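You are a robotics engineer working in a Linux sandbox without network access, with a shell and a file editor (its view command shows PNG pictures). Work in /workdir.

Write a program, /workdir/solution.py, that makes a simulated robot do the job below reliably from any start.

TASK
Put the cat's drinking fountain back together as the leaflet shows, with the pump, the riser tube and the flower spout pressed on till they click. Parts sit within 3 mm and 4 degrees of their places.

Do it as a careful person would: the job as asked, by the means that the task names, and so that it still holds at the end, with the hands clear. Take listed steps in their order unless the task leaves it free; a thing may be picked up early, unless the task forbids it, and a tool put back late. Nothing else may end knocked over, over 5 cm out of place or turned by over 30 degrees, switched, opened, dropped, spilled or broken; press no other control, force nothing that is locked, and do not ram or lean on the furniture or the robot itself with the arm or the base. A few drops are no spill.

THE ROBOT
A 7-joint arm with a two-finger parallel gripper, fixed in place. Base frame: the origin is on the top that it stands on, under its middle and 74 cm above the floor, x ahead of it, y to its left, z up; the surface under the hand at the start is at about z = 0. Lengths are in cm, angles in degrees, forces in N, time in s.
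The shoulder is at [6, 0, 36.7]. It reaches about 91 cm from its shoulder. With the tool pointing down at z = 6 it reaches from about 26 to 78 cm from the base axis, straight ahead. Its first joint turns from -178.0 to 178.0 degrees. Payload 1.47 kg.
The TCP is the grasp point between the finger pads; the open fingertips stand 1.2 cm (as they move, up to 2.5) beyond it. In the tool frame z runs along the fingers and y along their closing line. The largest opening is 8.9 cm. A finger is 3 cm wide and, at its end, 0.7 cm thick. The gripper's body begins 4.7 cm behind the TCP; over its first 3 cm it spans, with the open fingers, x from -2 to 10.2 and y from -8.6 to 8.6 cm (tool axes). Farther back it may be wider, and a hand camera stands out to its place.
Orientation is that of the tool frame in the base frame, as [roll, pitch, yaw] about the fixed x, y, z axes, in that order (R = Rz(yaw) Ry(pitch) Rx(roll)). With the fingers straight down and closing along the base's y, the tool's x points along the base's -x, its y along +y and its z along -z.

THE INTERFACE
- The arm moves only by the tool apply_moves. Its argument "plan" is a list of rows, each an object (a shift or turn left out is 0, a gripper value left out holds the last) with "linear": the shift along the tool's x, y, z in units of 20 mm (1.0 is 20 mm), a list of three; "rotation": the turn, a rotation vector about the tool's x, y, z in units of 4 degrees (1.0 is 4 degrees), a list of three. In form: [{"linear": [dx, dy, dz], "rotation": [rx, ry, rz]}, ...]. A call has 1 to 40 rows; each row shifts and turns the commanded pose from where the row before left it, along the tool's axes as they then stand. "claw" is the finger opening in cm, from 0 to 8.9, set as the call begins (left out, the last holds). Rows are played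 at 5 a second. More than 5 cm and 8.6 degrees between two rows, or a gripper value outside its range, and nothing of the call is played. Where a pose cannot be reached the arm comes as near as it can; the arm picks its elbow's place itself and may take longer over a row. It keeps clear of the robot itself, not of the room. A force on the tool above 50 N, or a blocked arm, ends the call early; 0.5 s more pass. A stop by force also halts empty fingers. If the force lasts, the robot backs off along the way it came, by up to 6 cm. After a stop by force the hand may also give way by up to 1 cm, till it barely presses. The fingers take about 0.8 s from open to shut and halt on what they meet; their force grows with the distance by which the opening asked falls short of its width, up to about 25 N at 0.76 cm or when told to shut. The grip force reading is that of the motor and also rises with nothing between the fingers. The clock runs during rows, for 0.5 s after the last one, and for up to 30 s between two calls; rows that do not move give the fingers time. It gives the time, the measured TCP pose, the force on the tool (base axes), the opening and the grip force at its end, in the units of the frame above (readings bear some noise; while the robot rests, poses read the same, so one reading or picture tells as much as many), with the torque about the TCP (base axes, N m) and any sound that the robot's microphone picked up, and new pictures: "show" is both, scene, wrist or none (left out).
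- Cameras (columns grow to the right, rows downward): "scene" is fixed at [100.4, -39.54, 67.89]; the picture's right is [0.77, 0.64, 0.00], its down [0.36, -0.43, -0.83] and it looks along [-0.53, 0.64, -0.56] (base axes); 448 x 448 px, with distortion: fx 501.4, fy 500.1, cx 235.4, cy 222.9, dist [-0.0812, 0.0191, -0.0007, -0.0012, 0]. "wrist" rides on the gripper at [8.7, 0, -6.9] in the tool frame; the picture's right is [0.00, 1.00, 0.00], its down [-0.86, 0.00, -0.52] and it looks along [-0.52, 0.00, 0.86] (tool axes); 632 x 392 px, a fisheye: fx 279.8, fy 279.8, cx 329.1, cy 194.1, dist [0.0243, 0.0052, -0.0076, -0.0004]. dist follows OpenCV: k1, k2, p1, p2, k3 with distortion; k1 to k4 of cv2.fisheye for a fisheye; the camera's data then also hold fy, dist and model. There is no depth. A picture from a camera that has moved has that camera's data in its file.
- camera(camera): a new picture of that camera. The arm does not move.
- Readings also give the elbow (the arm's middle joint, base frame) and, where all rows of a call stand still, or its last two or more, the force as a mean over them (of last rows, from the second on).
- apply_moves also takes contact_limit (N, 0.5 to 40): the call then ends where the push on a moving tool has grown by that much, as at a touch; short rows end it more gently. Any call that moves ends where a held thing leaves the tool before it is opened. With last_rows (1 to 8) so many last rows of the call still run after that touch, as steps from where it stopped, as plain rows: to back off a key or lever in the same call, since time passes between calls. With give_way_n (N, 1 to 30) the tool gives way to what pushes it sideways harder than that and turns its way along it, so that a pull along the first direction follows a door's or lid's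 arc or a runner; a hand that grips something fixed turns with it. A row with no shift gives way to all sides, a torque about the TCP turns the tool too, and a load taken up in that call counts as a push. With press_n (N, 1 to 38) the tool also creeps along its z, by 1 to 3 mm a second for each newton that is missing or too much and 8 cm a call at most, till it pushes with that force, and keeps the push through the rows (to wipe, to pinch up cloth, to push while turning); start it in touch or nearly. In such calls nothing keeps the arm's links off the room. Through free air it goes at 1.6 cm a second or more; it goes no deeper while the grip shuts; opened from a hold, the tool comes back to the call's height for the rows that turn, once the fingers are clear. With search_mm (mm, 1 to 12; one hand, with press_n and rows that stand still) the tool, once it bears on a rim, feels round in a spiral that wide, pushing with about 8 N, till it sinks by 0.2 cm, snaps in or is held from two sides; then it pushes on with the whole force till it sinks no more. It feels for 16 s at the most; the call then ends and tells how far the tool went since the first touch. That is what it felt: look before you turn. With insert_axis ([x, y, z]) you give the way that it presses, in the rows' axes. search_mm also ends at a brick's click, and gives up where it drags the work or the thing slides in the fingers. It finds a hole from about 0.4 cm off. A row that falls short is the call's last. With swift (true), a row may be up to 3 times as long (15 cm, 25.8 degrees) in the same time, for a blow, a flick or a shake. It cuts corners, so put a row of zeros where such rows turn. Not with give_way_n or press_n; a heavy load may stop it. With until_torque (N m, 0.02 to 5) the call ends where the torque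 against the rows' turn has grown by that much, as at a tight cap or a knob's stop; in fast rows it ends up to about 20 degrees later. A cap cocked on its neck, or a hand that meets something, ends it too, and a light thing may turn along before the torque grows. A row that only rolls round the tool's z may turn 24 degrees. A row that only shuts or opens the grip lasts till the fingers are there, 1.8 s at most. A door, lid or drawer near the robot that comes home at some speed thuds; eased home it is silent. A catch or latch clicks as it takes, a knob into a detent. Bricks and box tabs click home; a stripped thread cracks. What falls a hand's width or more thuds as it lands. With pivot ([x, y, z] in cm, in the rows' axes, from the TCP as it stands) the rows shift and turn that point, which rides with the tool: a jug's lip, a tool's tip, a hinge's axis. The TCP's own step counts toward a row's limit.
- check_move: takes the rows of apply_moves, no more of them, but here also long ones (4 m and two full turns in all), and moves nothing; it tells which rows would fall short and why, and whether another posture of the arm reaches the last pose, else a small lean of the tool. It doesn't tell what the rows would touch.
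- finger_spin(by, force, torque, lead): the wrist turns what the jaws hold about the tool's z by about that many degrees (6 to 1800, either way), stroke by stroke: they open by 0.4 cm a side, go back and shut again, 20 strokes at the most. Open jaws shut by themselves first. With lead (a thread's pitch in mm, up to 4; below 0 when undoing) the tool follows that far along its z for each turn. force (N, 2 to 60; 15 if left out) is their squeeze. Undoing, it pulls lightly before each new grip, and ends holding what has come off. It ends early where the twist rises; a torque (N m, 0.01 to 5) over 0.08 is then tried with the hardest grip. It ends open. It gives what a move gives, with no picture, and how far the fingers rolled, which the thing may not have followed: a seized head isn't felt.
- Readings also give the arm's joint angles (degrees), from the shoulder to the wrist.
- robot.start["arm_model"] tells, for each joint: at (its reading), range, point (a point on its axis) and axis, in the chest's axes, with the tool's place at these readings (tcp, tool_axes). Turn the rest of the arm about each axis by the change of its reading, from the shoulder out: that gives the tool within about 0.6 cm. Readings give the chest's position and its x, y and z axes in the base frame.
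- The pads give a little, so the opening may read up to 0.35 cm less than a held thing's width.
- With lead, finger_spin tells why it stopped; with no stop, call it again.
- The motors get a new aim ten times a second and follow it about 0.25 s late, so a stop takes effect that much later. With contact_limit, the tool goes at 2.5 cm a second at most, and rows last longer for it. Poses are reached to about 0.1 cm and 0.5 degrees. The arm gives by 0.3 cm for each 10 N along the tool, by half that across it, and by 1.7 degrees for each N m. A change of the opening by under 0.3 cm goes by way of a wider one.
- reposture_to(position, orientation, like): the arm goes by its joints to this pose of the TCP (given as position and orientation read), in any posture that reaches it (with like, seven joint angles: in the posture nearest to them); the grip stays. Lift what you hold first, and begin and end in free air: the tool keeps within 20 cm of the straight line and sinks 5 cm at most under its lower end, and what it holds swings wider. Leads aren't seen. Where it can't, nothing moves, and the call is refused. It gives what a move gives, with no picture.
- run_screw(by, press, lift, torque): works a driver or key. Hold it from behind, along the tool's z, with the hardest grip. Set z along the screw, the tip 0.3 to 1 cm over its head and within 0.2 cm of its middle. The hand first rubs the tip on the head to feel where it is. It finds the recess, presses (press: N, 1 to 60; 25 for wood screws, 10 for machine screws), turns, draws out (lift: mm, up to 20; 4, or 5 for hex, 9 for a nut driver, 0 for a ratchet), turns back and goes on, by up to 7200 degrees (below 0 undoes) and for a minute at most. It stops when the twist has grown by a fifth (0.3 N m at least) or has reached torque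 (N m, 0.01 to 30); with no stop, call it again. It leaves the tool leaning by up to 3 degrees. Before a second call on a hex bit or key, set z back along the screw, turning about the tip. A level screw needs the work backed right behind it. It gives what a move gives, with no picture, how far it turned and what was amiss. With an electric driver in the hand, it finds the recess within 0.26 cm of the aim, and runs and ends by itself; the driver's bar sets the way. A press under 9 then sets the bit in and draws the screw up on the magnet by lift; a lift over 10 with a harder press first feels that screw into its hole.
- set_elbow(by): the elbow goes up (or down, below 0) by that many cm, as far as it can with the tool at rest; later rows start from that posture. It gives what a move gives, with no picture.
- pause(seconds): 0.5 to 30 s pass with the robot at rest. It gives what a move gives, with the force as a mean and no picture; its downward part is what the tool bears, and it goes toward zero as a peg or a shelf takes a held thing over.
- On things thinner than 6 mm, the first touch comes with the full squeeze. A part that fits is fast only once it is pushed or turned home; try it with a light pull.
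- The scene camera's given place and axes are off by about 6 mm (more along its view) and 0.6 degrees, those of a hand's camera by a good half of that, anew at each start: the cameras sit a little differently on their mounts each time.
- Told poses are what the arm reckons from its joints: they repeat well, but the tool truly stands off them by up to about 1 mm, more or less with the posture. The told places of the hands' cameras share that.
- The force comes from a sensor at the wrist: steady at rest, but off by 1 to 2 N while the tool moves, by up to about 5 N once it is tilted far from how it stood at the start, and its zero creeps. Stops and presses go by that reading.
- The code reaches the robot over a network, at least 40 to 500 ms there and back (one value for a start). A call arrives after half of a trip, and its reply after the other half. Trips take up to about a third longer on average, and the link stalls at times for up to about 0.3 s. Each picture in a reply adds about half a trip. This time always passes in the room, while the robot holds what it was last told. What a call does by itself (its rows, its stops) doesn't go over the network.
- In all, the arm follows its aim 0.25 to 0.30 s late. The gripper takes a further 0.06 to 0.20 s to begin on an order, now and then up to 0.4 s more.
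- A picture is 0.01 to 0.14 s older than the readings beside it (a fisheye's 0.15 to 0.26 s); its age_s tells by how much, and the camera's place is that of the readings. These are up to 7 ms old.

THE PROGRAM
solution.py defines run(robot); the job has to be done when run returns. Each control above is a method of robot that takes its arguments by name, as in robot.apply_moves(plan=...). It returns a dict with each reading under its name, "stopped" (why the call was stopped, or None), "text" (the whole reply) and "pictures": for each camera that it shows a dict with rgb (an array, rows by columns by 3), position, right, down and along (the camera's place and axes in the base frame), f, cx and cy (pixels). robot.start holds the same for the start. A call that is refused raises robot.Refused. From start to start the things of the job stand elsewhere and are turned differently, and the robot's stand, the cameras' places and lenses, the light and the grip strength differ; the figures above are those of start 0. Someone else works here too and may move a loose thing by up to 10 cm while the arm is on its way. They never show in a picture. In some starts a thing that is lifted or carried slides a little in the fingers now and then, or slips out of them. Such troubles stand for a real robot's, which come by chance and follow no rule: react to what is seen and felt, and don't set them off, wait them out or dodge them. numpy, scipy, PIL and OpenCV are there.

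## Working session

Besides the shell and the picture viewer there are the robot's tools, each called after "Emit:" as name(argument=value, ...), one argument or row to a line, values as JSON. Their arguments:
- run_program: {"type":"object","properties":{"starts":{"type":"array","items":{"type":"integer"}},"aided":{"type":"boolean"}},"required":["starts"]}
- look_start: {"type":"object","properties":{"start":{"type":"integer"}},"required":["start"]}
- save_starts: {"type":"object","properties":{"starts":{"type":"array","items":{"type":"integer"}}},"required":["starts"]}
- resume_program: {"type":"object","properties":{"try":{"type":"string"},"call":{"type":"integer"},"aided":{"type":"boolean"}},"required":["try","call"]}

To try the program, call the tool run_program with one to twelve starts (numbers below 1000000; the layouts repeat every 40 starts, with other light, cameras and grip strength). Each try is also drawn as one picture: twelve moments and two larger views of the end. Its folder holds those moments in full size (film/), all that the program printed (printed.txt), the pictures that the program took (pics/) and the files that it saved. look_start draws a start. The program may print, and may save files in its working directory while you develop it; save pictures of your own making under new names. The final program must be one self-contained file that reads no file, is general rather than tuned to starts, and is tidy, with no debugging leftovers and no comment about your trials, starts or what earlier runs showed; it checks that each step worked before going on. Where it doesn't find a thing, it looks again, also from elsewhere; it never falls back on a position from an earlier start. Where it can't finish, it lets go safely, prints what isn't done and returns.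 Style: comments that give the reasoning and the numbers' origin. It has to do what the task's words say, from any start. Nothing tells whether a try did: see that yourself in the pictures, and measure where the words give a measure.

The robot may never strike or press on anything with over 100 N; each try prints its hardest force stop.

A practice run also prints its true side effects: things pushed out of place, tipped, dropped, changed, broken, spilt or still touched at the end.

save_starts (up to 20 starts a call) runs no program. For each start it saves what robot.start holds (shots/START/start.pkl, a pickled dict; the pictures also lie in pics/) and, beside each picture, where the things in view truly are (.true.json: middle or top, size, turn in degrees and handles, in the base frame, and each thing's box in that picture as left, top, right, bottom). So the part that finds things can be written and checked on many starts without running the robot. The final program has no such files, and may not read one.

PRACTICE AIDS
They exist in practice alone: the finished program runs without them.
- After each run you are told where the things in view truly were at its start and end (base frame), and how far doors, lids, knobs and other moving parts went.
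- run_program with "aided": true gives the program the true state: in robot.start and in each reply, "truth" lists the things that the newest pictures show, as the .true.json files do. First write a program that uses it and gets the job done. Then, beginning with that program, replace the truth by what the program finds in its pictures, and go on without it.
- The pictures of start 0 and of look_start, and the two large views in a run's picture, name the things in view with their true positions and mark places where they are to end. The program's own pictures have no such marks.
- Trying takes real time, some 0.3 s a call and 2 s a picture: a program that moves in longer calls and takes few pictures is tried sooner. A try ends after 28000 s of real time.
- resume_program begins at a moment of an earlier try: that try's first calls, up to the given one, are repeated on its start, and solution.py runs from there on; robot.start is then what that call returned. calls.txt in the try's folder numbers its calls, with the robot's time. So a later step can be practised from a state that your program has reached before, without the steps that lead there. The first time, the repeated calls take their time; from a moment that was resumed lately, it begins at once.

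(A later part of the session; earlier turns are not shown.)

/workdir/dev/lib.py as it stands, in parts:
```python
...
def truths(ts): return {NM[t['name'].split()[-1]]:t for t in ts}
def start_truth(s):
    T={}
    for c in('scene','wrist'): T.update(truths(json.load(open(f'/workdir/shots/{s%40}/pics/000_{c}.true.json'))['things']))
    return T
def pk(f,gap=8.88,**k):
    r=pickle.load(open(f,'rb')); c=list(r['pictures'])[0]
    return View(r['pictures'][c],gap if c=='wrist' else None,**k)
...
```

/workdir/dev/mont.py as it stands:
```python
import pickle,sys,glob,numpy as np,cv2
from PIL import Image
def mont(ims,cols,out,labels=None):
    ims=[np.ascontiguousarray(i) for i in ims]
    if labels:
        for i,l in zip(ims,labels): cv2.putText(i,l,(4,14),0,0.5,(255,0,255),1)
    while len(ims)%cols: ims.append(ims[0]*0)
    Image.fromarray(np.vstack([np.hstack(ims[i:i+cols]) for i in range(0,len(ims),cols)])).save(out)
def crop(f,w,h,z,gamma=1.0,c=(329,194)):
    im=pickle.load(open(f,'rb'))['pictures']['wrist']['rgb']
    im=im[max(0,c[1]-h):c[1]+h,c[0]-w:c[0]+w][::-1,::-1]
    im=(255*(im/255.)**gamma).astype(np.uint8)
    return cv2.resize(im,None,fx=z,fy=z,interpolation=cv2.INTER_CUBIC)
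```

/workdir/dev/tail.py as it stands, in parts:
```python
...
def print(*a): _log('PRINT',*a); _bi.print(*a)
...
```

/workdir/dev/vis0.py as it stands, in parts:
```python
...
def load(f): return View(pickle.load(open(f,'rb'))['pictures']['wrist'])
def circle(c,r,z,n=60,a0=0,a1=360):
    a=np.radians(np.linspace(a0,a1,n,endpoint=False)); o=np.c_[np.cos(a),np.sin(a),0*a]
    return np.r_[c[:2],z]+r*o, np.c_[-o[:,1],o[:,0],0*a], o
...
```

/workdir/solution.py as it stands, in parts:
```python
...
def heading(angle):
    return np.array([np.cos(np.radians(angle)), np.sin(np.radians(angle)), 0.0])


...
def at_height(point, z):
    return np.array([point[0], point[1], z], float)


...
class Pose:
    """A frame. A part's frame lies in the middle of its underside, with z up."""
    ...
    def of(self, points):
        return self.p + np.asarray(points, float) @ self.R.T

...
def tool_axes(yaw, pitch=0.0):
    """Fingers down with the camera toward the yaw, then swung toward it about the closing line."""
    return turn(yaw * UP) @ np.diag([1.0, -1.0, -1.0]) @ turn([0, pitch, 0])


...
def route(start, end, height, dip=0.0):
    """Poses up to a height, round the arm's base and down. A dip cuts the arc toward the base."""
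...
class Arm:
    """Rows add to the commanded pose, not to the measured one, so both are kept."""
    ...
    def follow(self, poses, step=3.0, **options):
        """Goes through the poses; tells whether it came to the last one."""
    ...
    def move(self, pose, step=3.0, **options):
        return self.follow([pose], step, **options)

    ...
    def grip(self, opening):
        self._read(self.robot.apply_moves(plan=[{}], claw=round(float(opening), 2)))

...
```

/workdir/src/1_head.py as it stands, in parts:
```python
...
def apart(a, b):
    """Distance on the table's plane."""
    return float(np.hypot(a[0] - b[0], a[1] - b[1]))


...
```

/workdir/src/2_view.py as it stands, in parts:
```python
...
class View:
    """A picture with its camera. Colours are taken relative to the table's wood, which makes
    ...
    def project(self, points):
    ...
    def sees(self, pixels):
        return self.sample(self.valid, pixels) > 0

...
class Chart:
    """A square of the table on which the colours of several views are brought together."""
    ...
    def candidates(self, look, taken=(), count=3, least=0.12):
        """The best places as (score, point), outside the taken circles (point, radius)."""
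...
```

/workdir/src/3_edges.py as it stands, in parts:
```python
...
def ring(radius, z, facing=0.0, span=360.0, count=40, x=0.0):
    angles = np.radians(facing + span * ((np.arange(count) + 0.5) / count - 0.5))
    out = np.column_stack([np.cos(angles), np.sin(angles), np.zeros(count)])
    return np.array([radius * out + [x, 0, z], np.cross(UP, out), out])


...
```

View /tmp/m.png

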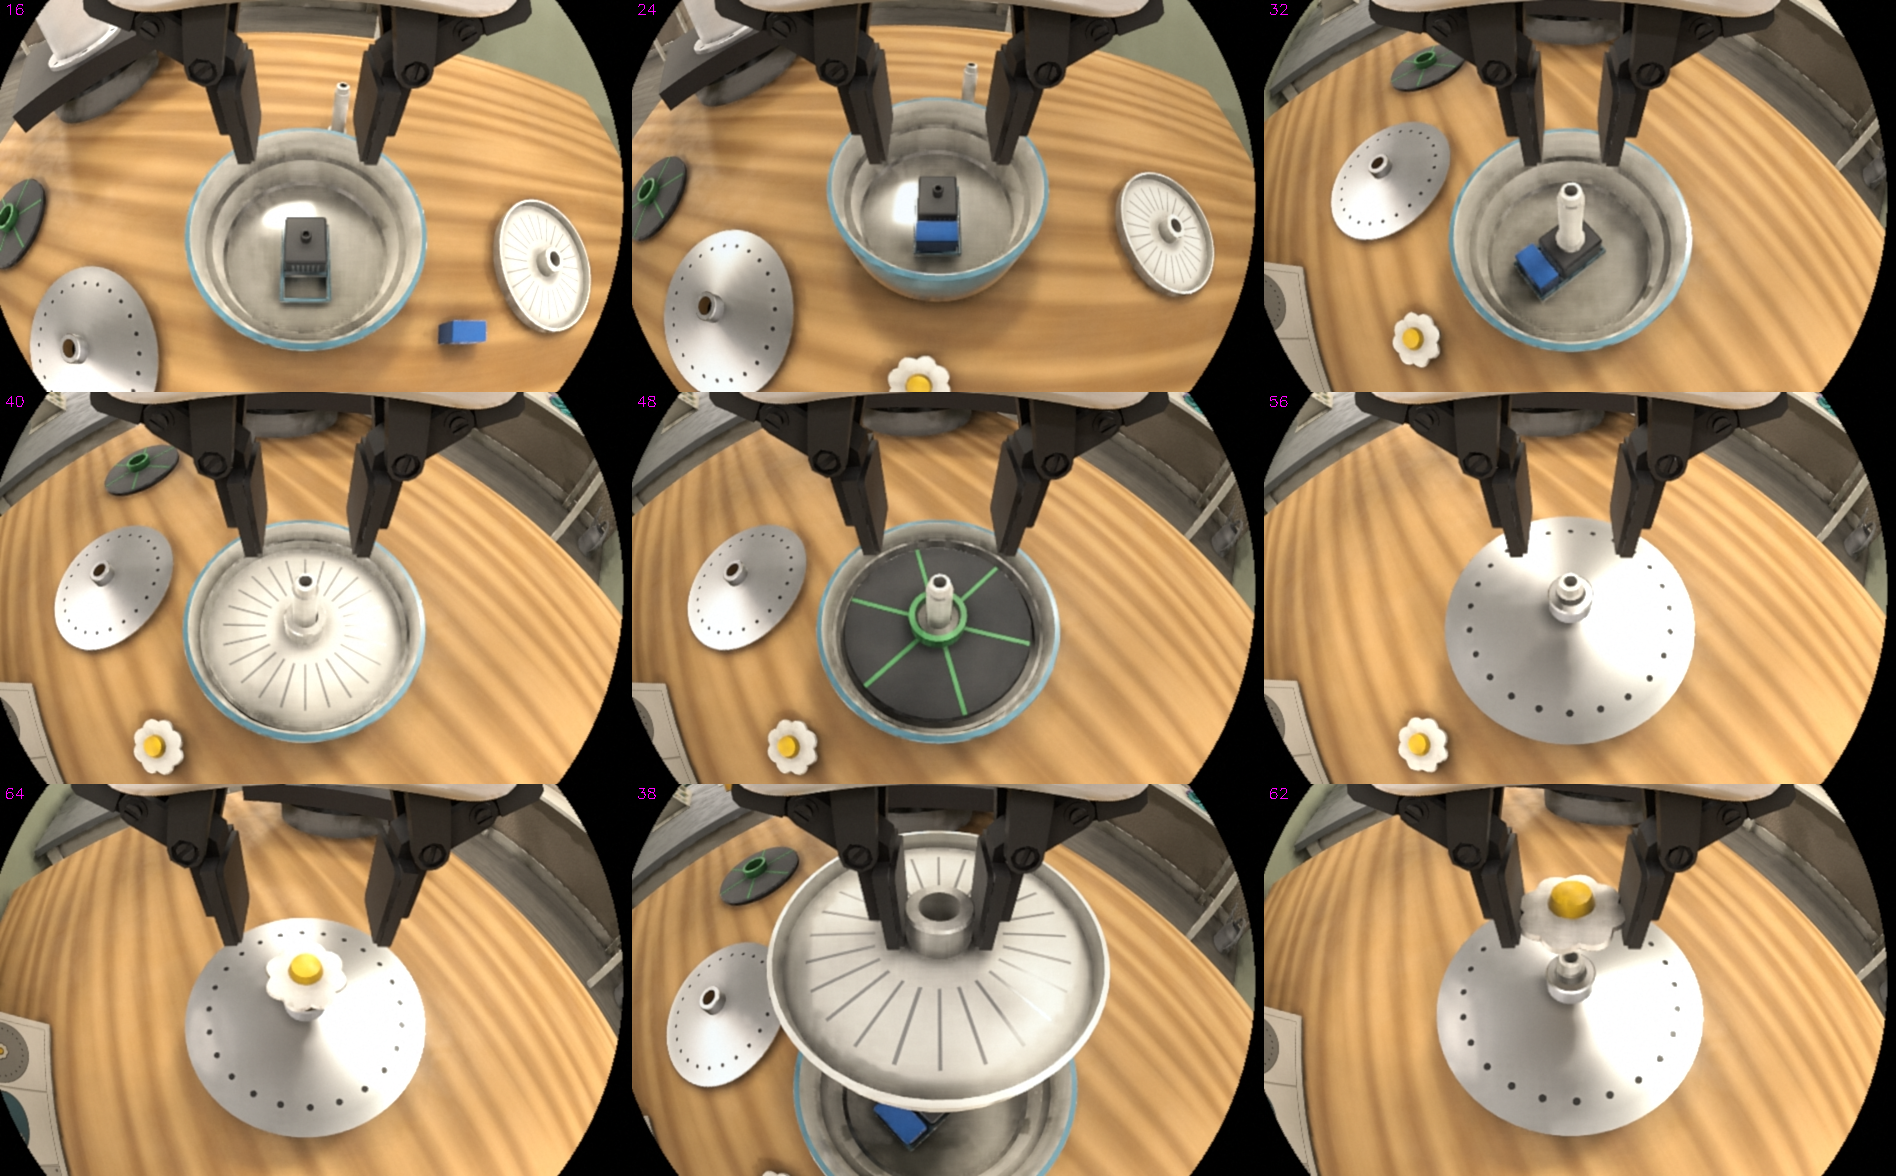

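```bash
cd /workdir && cat > /tmp/f1.py <<'E'
exec(open('/workdir/dev/lib.py').read())
ims=[];L=[]
for s,c in ((3,(91.9,12.8)),(22,(56,74)),(13,(29.7,49.5)),(30,(6,46))):
    best=[]
    for i in range(1,5):
        v=pk(f'/workdir/runs/012_start{s}/p00{i}.pkl'); u=v.project(np.array([[c[0],c[1],z] for z in (0,14,24,34)]))
        im=v.rgb.copy()
        for z,r in ((0,6),(14,15),(24,15)):
            for a in v.project(ring(r,z)[0]+[c[0],c[1],0]): cv2.circle(im,(int(a[0]),int(a[1])),1,(255,0,255),-1)
        best.append((-v.sees(u[None]).sum(),i,im[::-1,::-1]))
    for b in sorted(best,key=lambda b:b[:2])[:2]: ims.append(b[2]); L.append(f'{s} {b[1]}')
    im=cv2.imread(f'/workdir/shots/{s}/pics/000_scene.png')[...,::-1]; ims.append(np.pad(cv2.resize(im,(392,392)),((0,0),(0,240),(0,0)))); L.append('scene')
mont(ims,3,'/tmp/m.png',L)
E
python3 /tmp/f1.py
```

```text
(no output)
```

View /tmp/m.png

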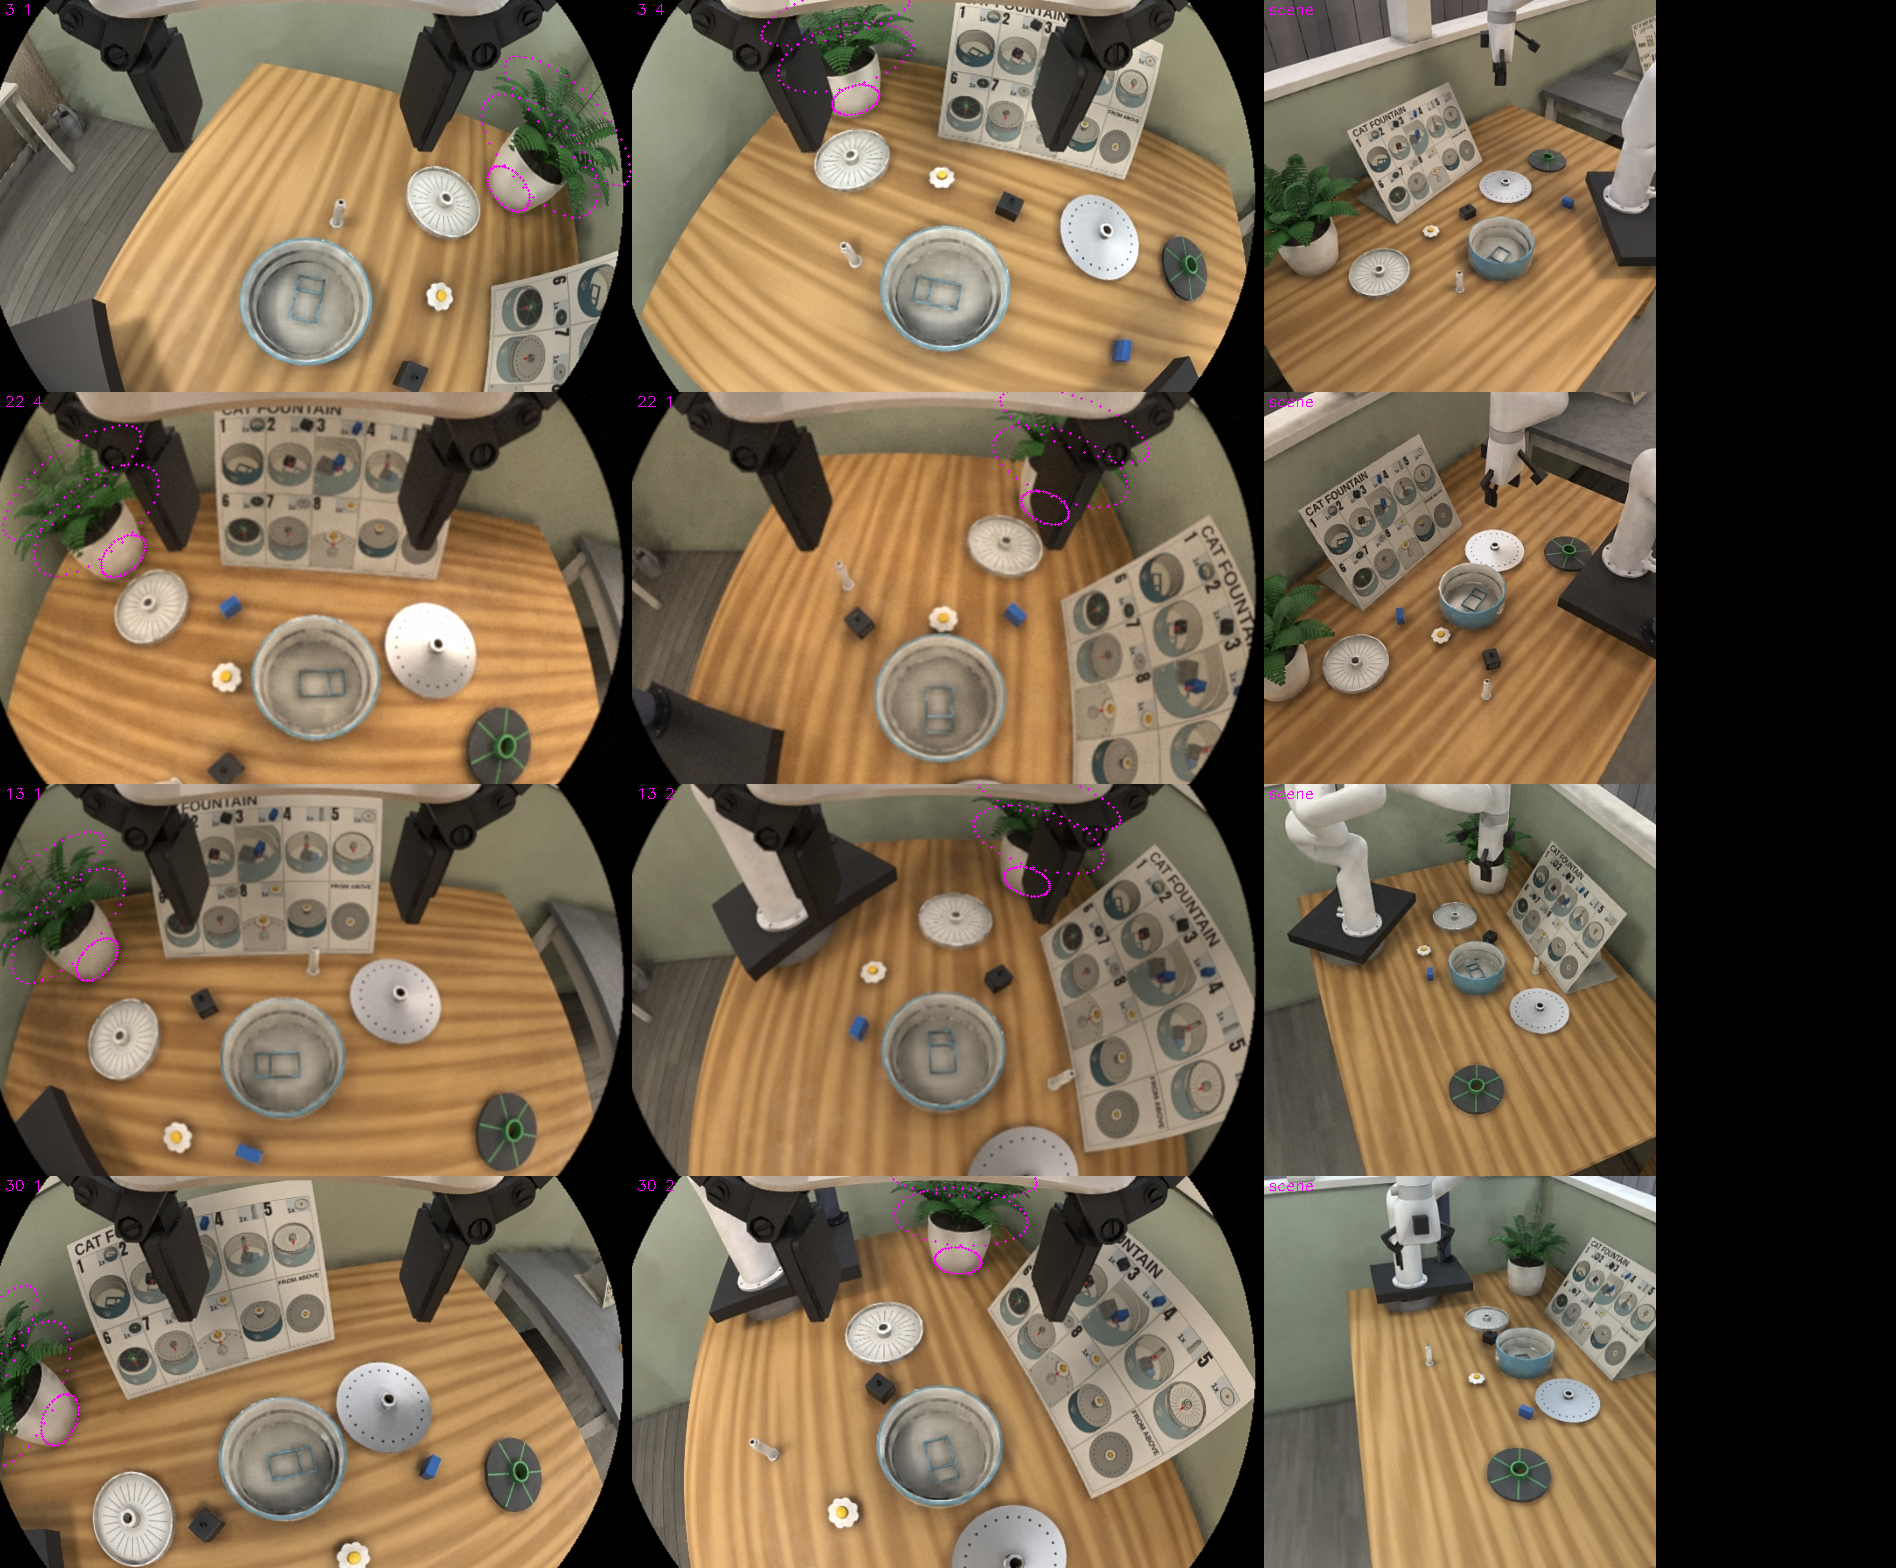

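```bash
cd /workdir && cat > /tmp/f2.py <<'E'
exec(open('/workdir/dev/lib.py').read())
import os
def fern_truth(s,d):
    T=start_truth(s)
    if 'fern' in T: return np.array(T['fern']['centre'])
    for f in sorted(glob.glob(d+'/*.pkl')):
        r=pickle.load(open(f,'rb'))
        if 'truth' in r and 'fern' in truths(r['truth']): return np.array(truths(r['truth'])['fern']['centre'])
looks={'a':(("pale",3,0,4,1),("pale",8,0,5,.9),("green",22,0,9,.7),("wood",0,7.5,10,.4)),
'b':(("pale",1,0,5,1),("pale",6,0,6,1),("green",24,0,10,.8),("wood",0,6.5,9,.5)),
'c':(("pale",0,0,5,1),("pale",5,0,6,1),("green",18,0,12,.8),("green",26,0,8,.8),("wood",0,6.5,9,.6))}
for d in sorted(glob.glob('/workdir/runs/012_*'))+sorted(glob.glob('/workdir/runs/008_*')):
    s=int(d.split('start')[1]); fs=[f'{d}/p00{i}.pkl' for i in range(1,5)] if '012' in d else sorted(glob.glob(d+'/high*.pkl'))
    V=[pk(f) for f in fs]; sc=View(pickle.load(open(f'/workdir/shots/{s}/start.pkl','rb'))['pictures']['scene'])
    t=fern_truth(s,d); out=f'{s:2d} {t[:2]}'
    for vs in (V,V+[sc]):
        ch=Chart(vs,(0,0),110,1.0)
        for k,l in looks.items():
            c=ch.candidates(l,least=.01,count=1); out+=' | %.2f %4.1f'%(c[0][0],apart(c[0][1],t)) if c else ' | none     '
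        out+=' ||'
    print(out)
E
python3 /tmp/f2.py
```

```text
 0 [-4. 56.] | 0.94  4.0 | 0.88  1.5 | 0.66  1.2 || | 0.80  2.5 | 0.43  1.6 | 0.25  0.8 ||
 1 [ 74. -56.] | 0.88  4.6 | 0.70  2.2 | 0.56  2.4 || | 0.89  4.5 | 0.71  2.0 | 0.70  1.2 ||
13 [29.7 49.5] | 0.90  5.4 | 0.77  2.6 | 0.52  1.8 || | 0.79  5.7 | 0.54  2.7 | 0.32  2.4 ||
15 [ 94. -41.] | 0.93  3.8 | 0.87  1.8 | 0.64  1.9 || | 0.73  4.6 | 0.60  1.8 | 0.53  0.9 ||
22 [56. 74.] | 0.91  4.6 | 0.81  1.8 | 0.68  1.4 || | 0.55  4.6 | 0.46  2.5 | 0.42  1.6 ||
 3 [91.9 12.8] | 0.92  3.9 | 0.81  1.9 | 0.59  1.2 || | 0.84  4.0 | 0.79  1.4 | 0.74  0.9 ||
30 [ 6. 46.] | 0.91  4.6 | 0.34  4.0 | 0.06  6.0 || | 0.94  4.5 | 0.67  2.4 | 0.34  1.6 ||
33 [91.9 26.9] | 0.05  6.7 | 0.02 26.9 | none      || | 0.88  3.6 | 0.67  1.9 | 0.40  2.2 ||
37 [-4. 56.] | 0.94  4.4 | 0.87  1.8 | 0.53  1.3 || | 0.95  3.6 | 0.90  1.0 | 0.64  0.5 ||
38 [ 6. 56.] | 0.86  5.4 | 0.28 25.1 | 0.04 19.8 || | 0.94  2.8 | 0.91  1.0 | 0.90  1.0 ||
 8 [ 94. -36.] | 0.94  3.4 | 0.83  1.0 | 0.53  0.2 || | 0.91  3.6 | 0.60  1.1 | 0.32  0.4 ||
 9 [ 94. -46.] | 0.82  5.1 | 0.37  2.5 | 0.11  3.2 || | 0.25  3.5 | 0.27  1.6 | 0.28  0.6 ||Traceback (most recent call last):
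  File "/tmp/f2.py", line 15, in <module>
    t=fern_truth(s,d); out=f'{s:2d} {t[:2]}'
                                     ~^^^^
TypeError: 'NoneType' object is not subscriptable
```

```bash
cd /workdir && cat src/[1-5]*.py > solution.py && cat >> solution.py <<'E'
def run(robot):
    arm=Arm(robot); c=np.array([29.7,49.5,0]); arm.grip(0)
    arm.move(Pose(at_height(arm.aim.p,42),arm.aim.R))
    for yaw in (60,35,95):
        d=heading(yaw); R=tool_axes(yaw,55); out=[]
        def at(r,z): return Pose(at_height(c-r*d,z)-2.45*R[:,2],R)
        arm.follow(route(arm.aim,at(21,35),38)); arm.aim=arm.pose
        for z in (33,29,25,21,17,13,9):
            arm.move(at(21,z)); arm.aim=arm.pose
            ok=arm.move(at(3,z),0.5,contact_limit=1.5)
            tip=arm.pose.of([0,0,2.45]); out.append('z%d r%.1f F%s'%(z,apart(tip,c),np.round(arm.force,0).astype(int).tolist()))
            arm.aim=arm.pose; arm.move(at(21,z)); arm.aim=arm.pose
        print(yaw,'; '.join(out))
        arm.move(at(21,35))
E
```

```text
(no output)
```

Emit:
run_program(
  starts=[13],
  aided=true,
)

```text
start 13: the program ran to its end; ended at 163 s after 71 calls; force stops 0; side effects: none; picture: runs/013_start13/film.png
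truly, at the start (base frame, cm): fountain basin middle [44.6, 1.9, 3.6], turned 136.0 degrees; foam block middle [31.5, -4.0, 1.4], turned 25.0 degrees; filter carrier middle [26.5, 25.8, 1.0], turned -22.0 degrees; carbon filter middle [59.8, -35.6, 1.2], turned -69.0 degrees; steel drinking lid middle [66.8, -4.4, 1.4], turned -45.0 degrees; cordless pump middle [42.3, 19.3, 2.0], turned -105.0 degrees; riser tube middle [60.9, 10.7, 3.5], turned 38.0 degrees; flower spout middle [24.8, 4.9, 1.4], turned -164.0 degrees; leaflet middle [64.2, 26.5, 13.3], turned -46.0 degrees
truly, at the end (base frame, cm): fountain basin middle [44.6, 1.9, 3.6], turned 136.0 degrees; foam block middle [31.5, -4.0, 1.4], turned 25.0 degrees; filter carrier middle [26.5, 25.8, 1.0], turned -22.0 degrees; carbon filter middle [59.8, -35.6, 1.2], turned -69.0 degrees; steel drinking lid middle [66.8, -4.4, 1.4], turned -45.0 degrees; cordless pump middle [42.3, 19.3, 2.0], turned -105.0 degrees; riser tube middle [60.9, 10.7, 3.5], turned 38.0 degrees; flower spout middle [24.8, 4.9, 1.4], turned -164.0 degrees; fern middle [30.0, 50.4, 17.0], turned 85.0 degrees; leaflet middle [64.2, 26.5, 13.3], turned -46.0 degrees
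60 z33 r6.9 F[1, 0, 1]; z29 r11.1 F[1, 0, 1]; z25 r14.6 F[1, 0, 1]; z21 r9.1 F[1, 0, 0]; z17 r7.4 F[1, -1, 0]; z13 r11.5 F[1, 0, 0]; z9 r8.1 F[1, 0, 1]
35 z33 r17.8 F[1, 0, 1]; z29 r17.8 F[1, 0, 1]; z25 r17.8 F[1, 0, 1]; z21 r17.8 F[1, 0, 1]; z17 r17.8 F[1, 0, 1]; z13 r17.8 F[1, 0, 1]; z9 r17.8 F[1, 0, 1]
95 z33 r6.5 F[1, 0, 1]; z29 r10.8 F[0, 0, -1]; z25 r14.7 F[1, 0, -1]; z21 r8.9 F[1, 0, -1]; z17 r9.8 F[1, 0, -1]; z13 r11.7 F[1, 0, 0]; z9 r7.6 F[1, 0, -1]
```

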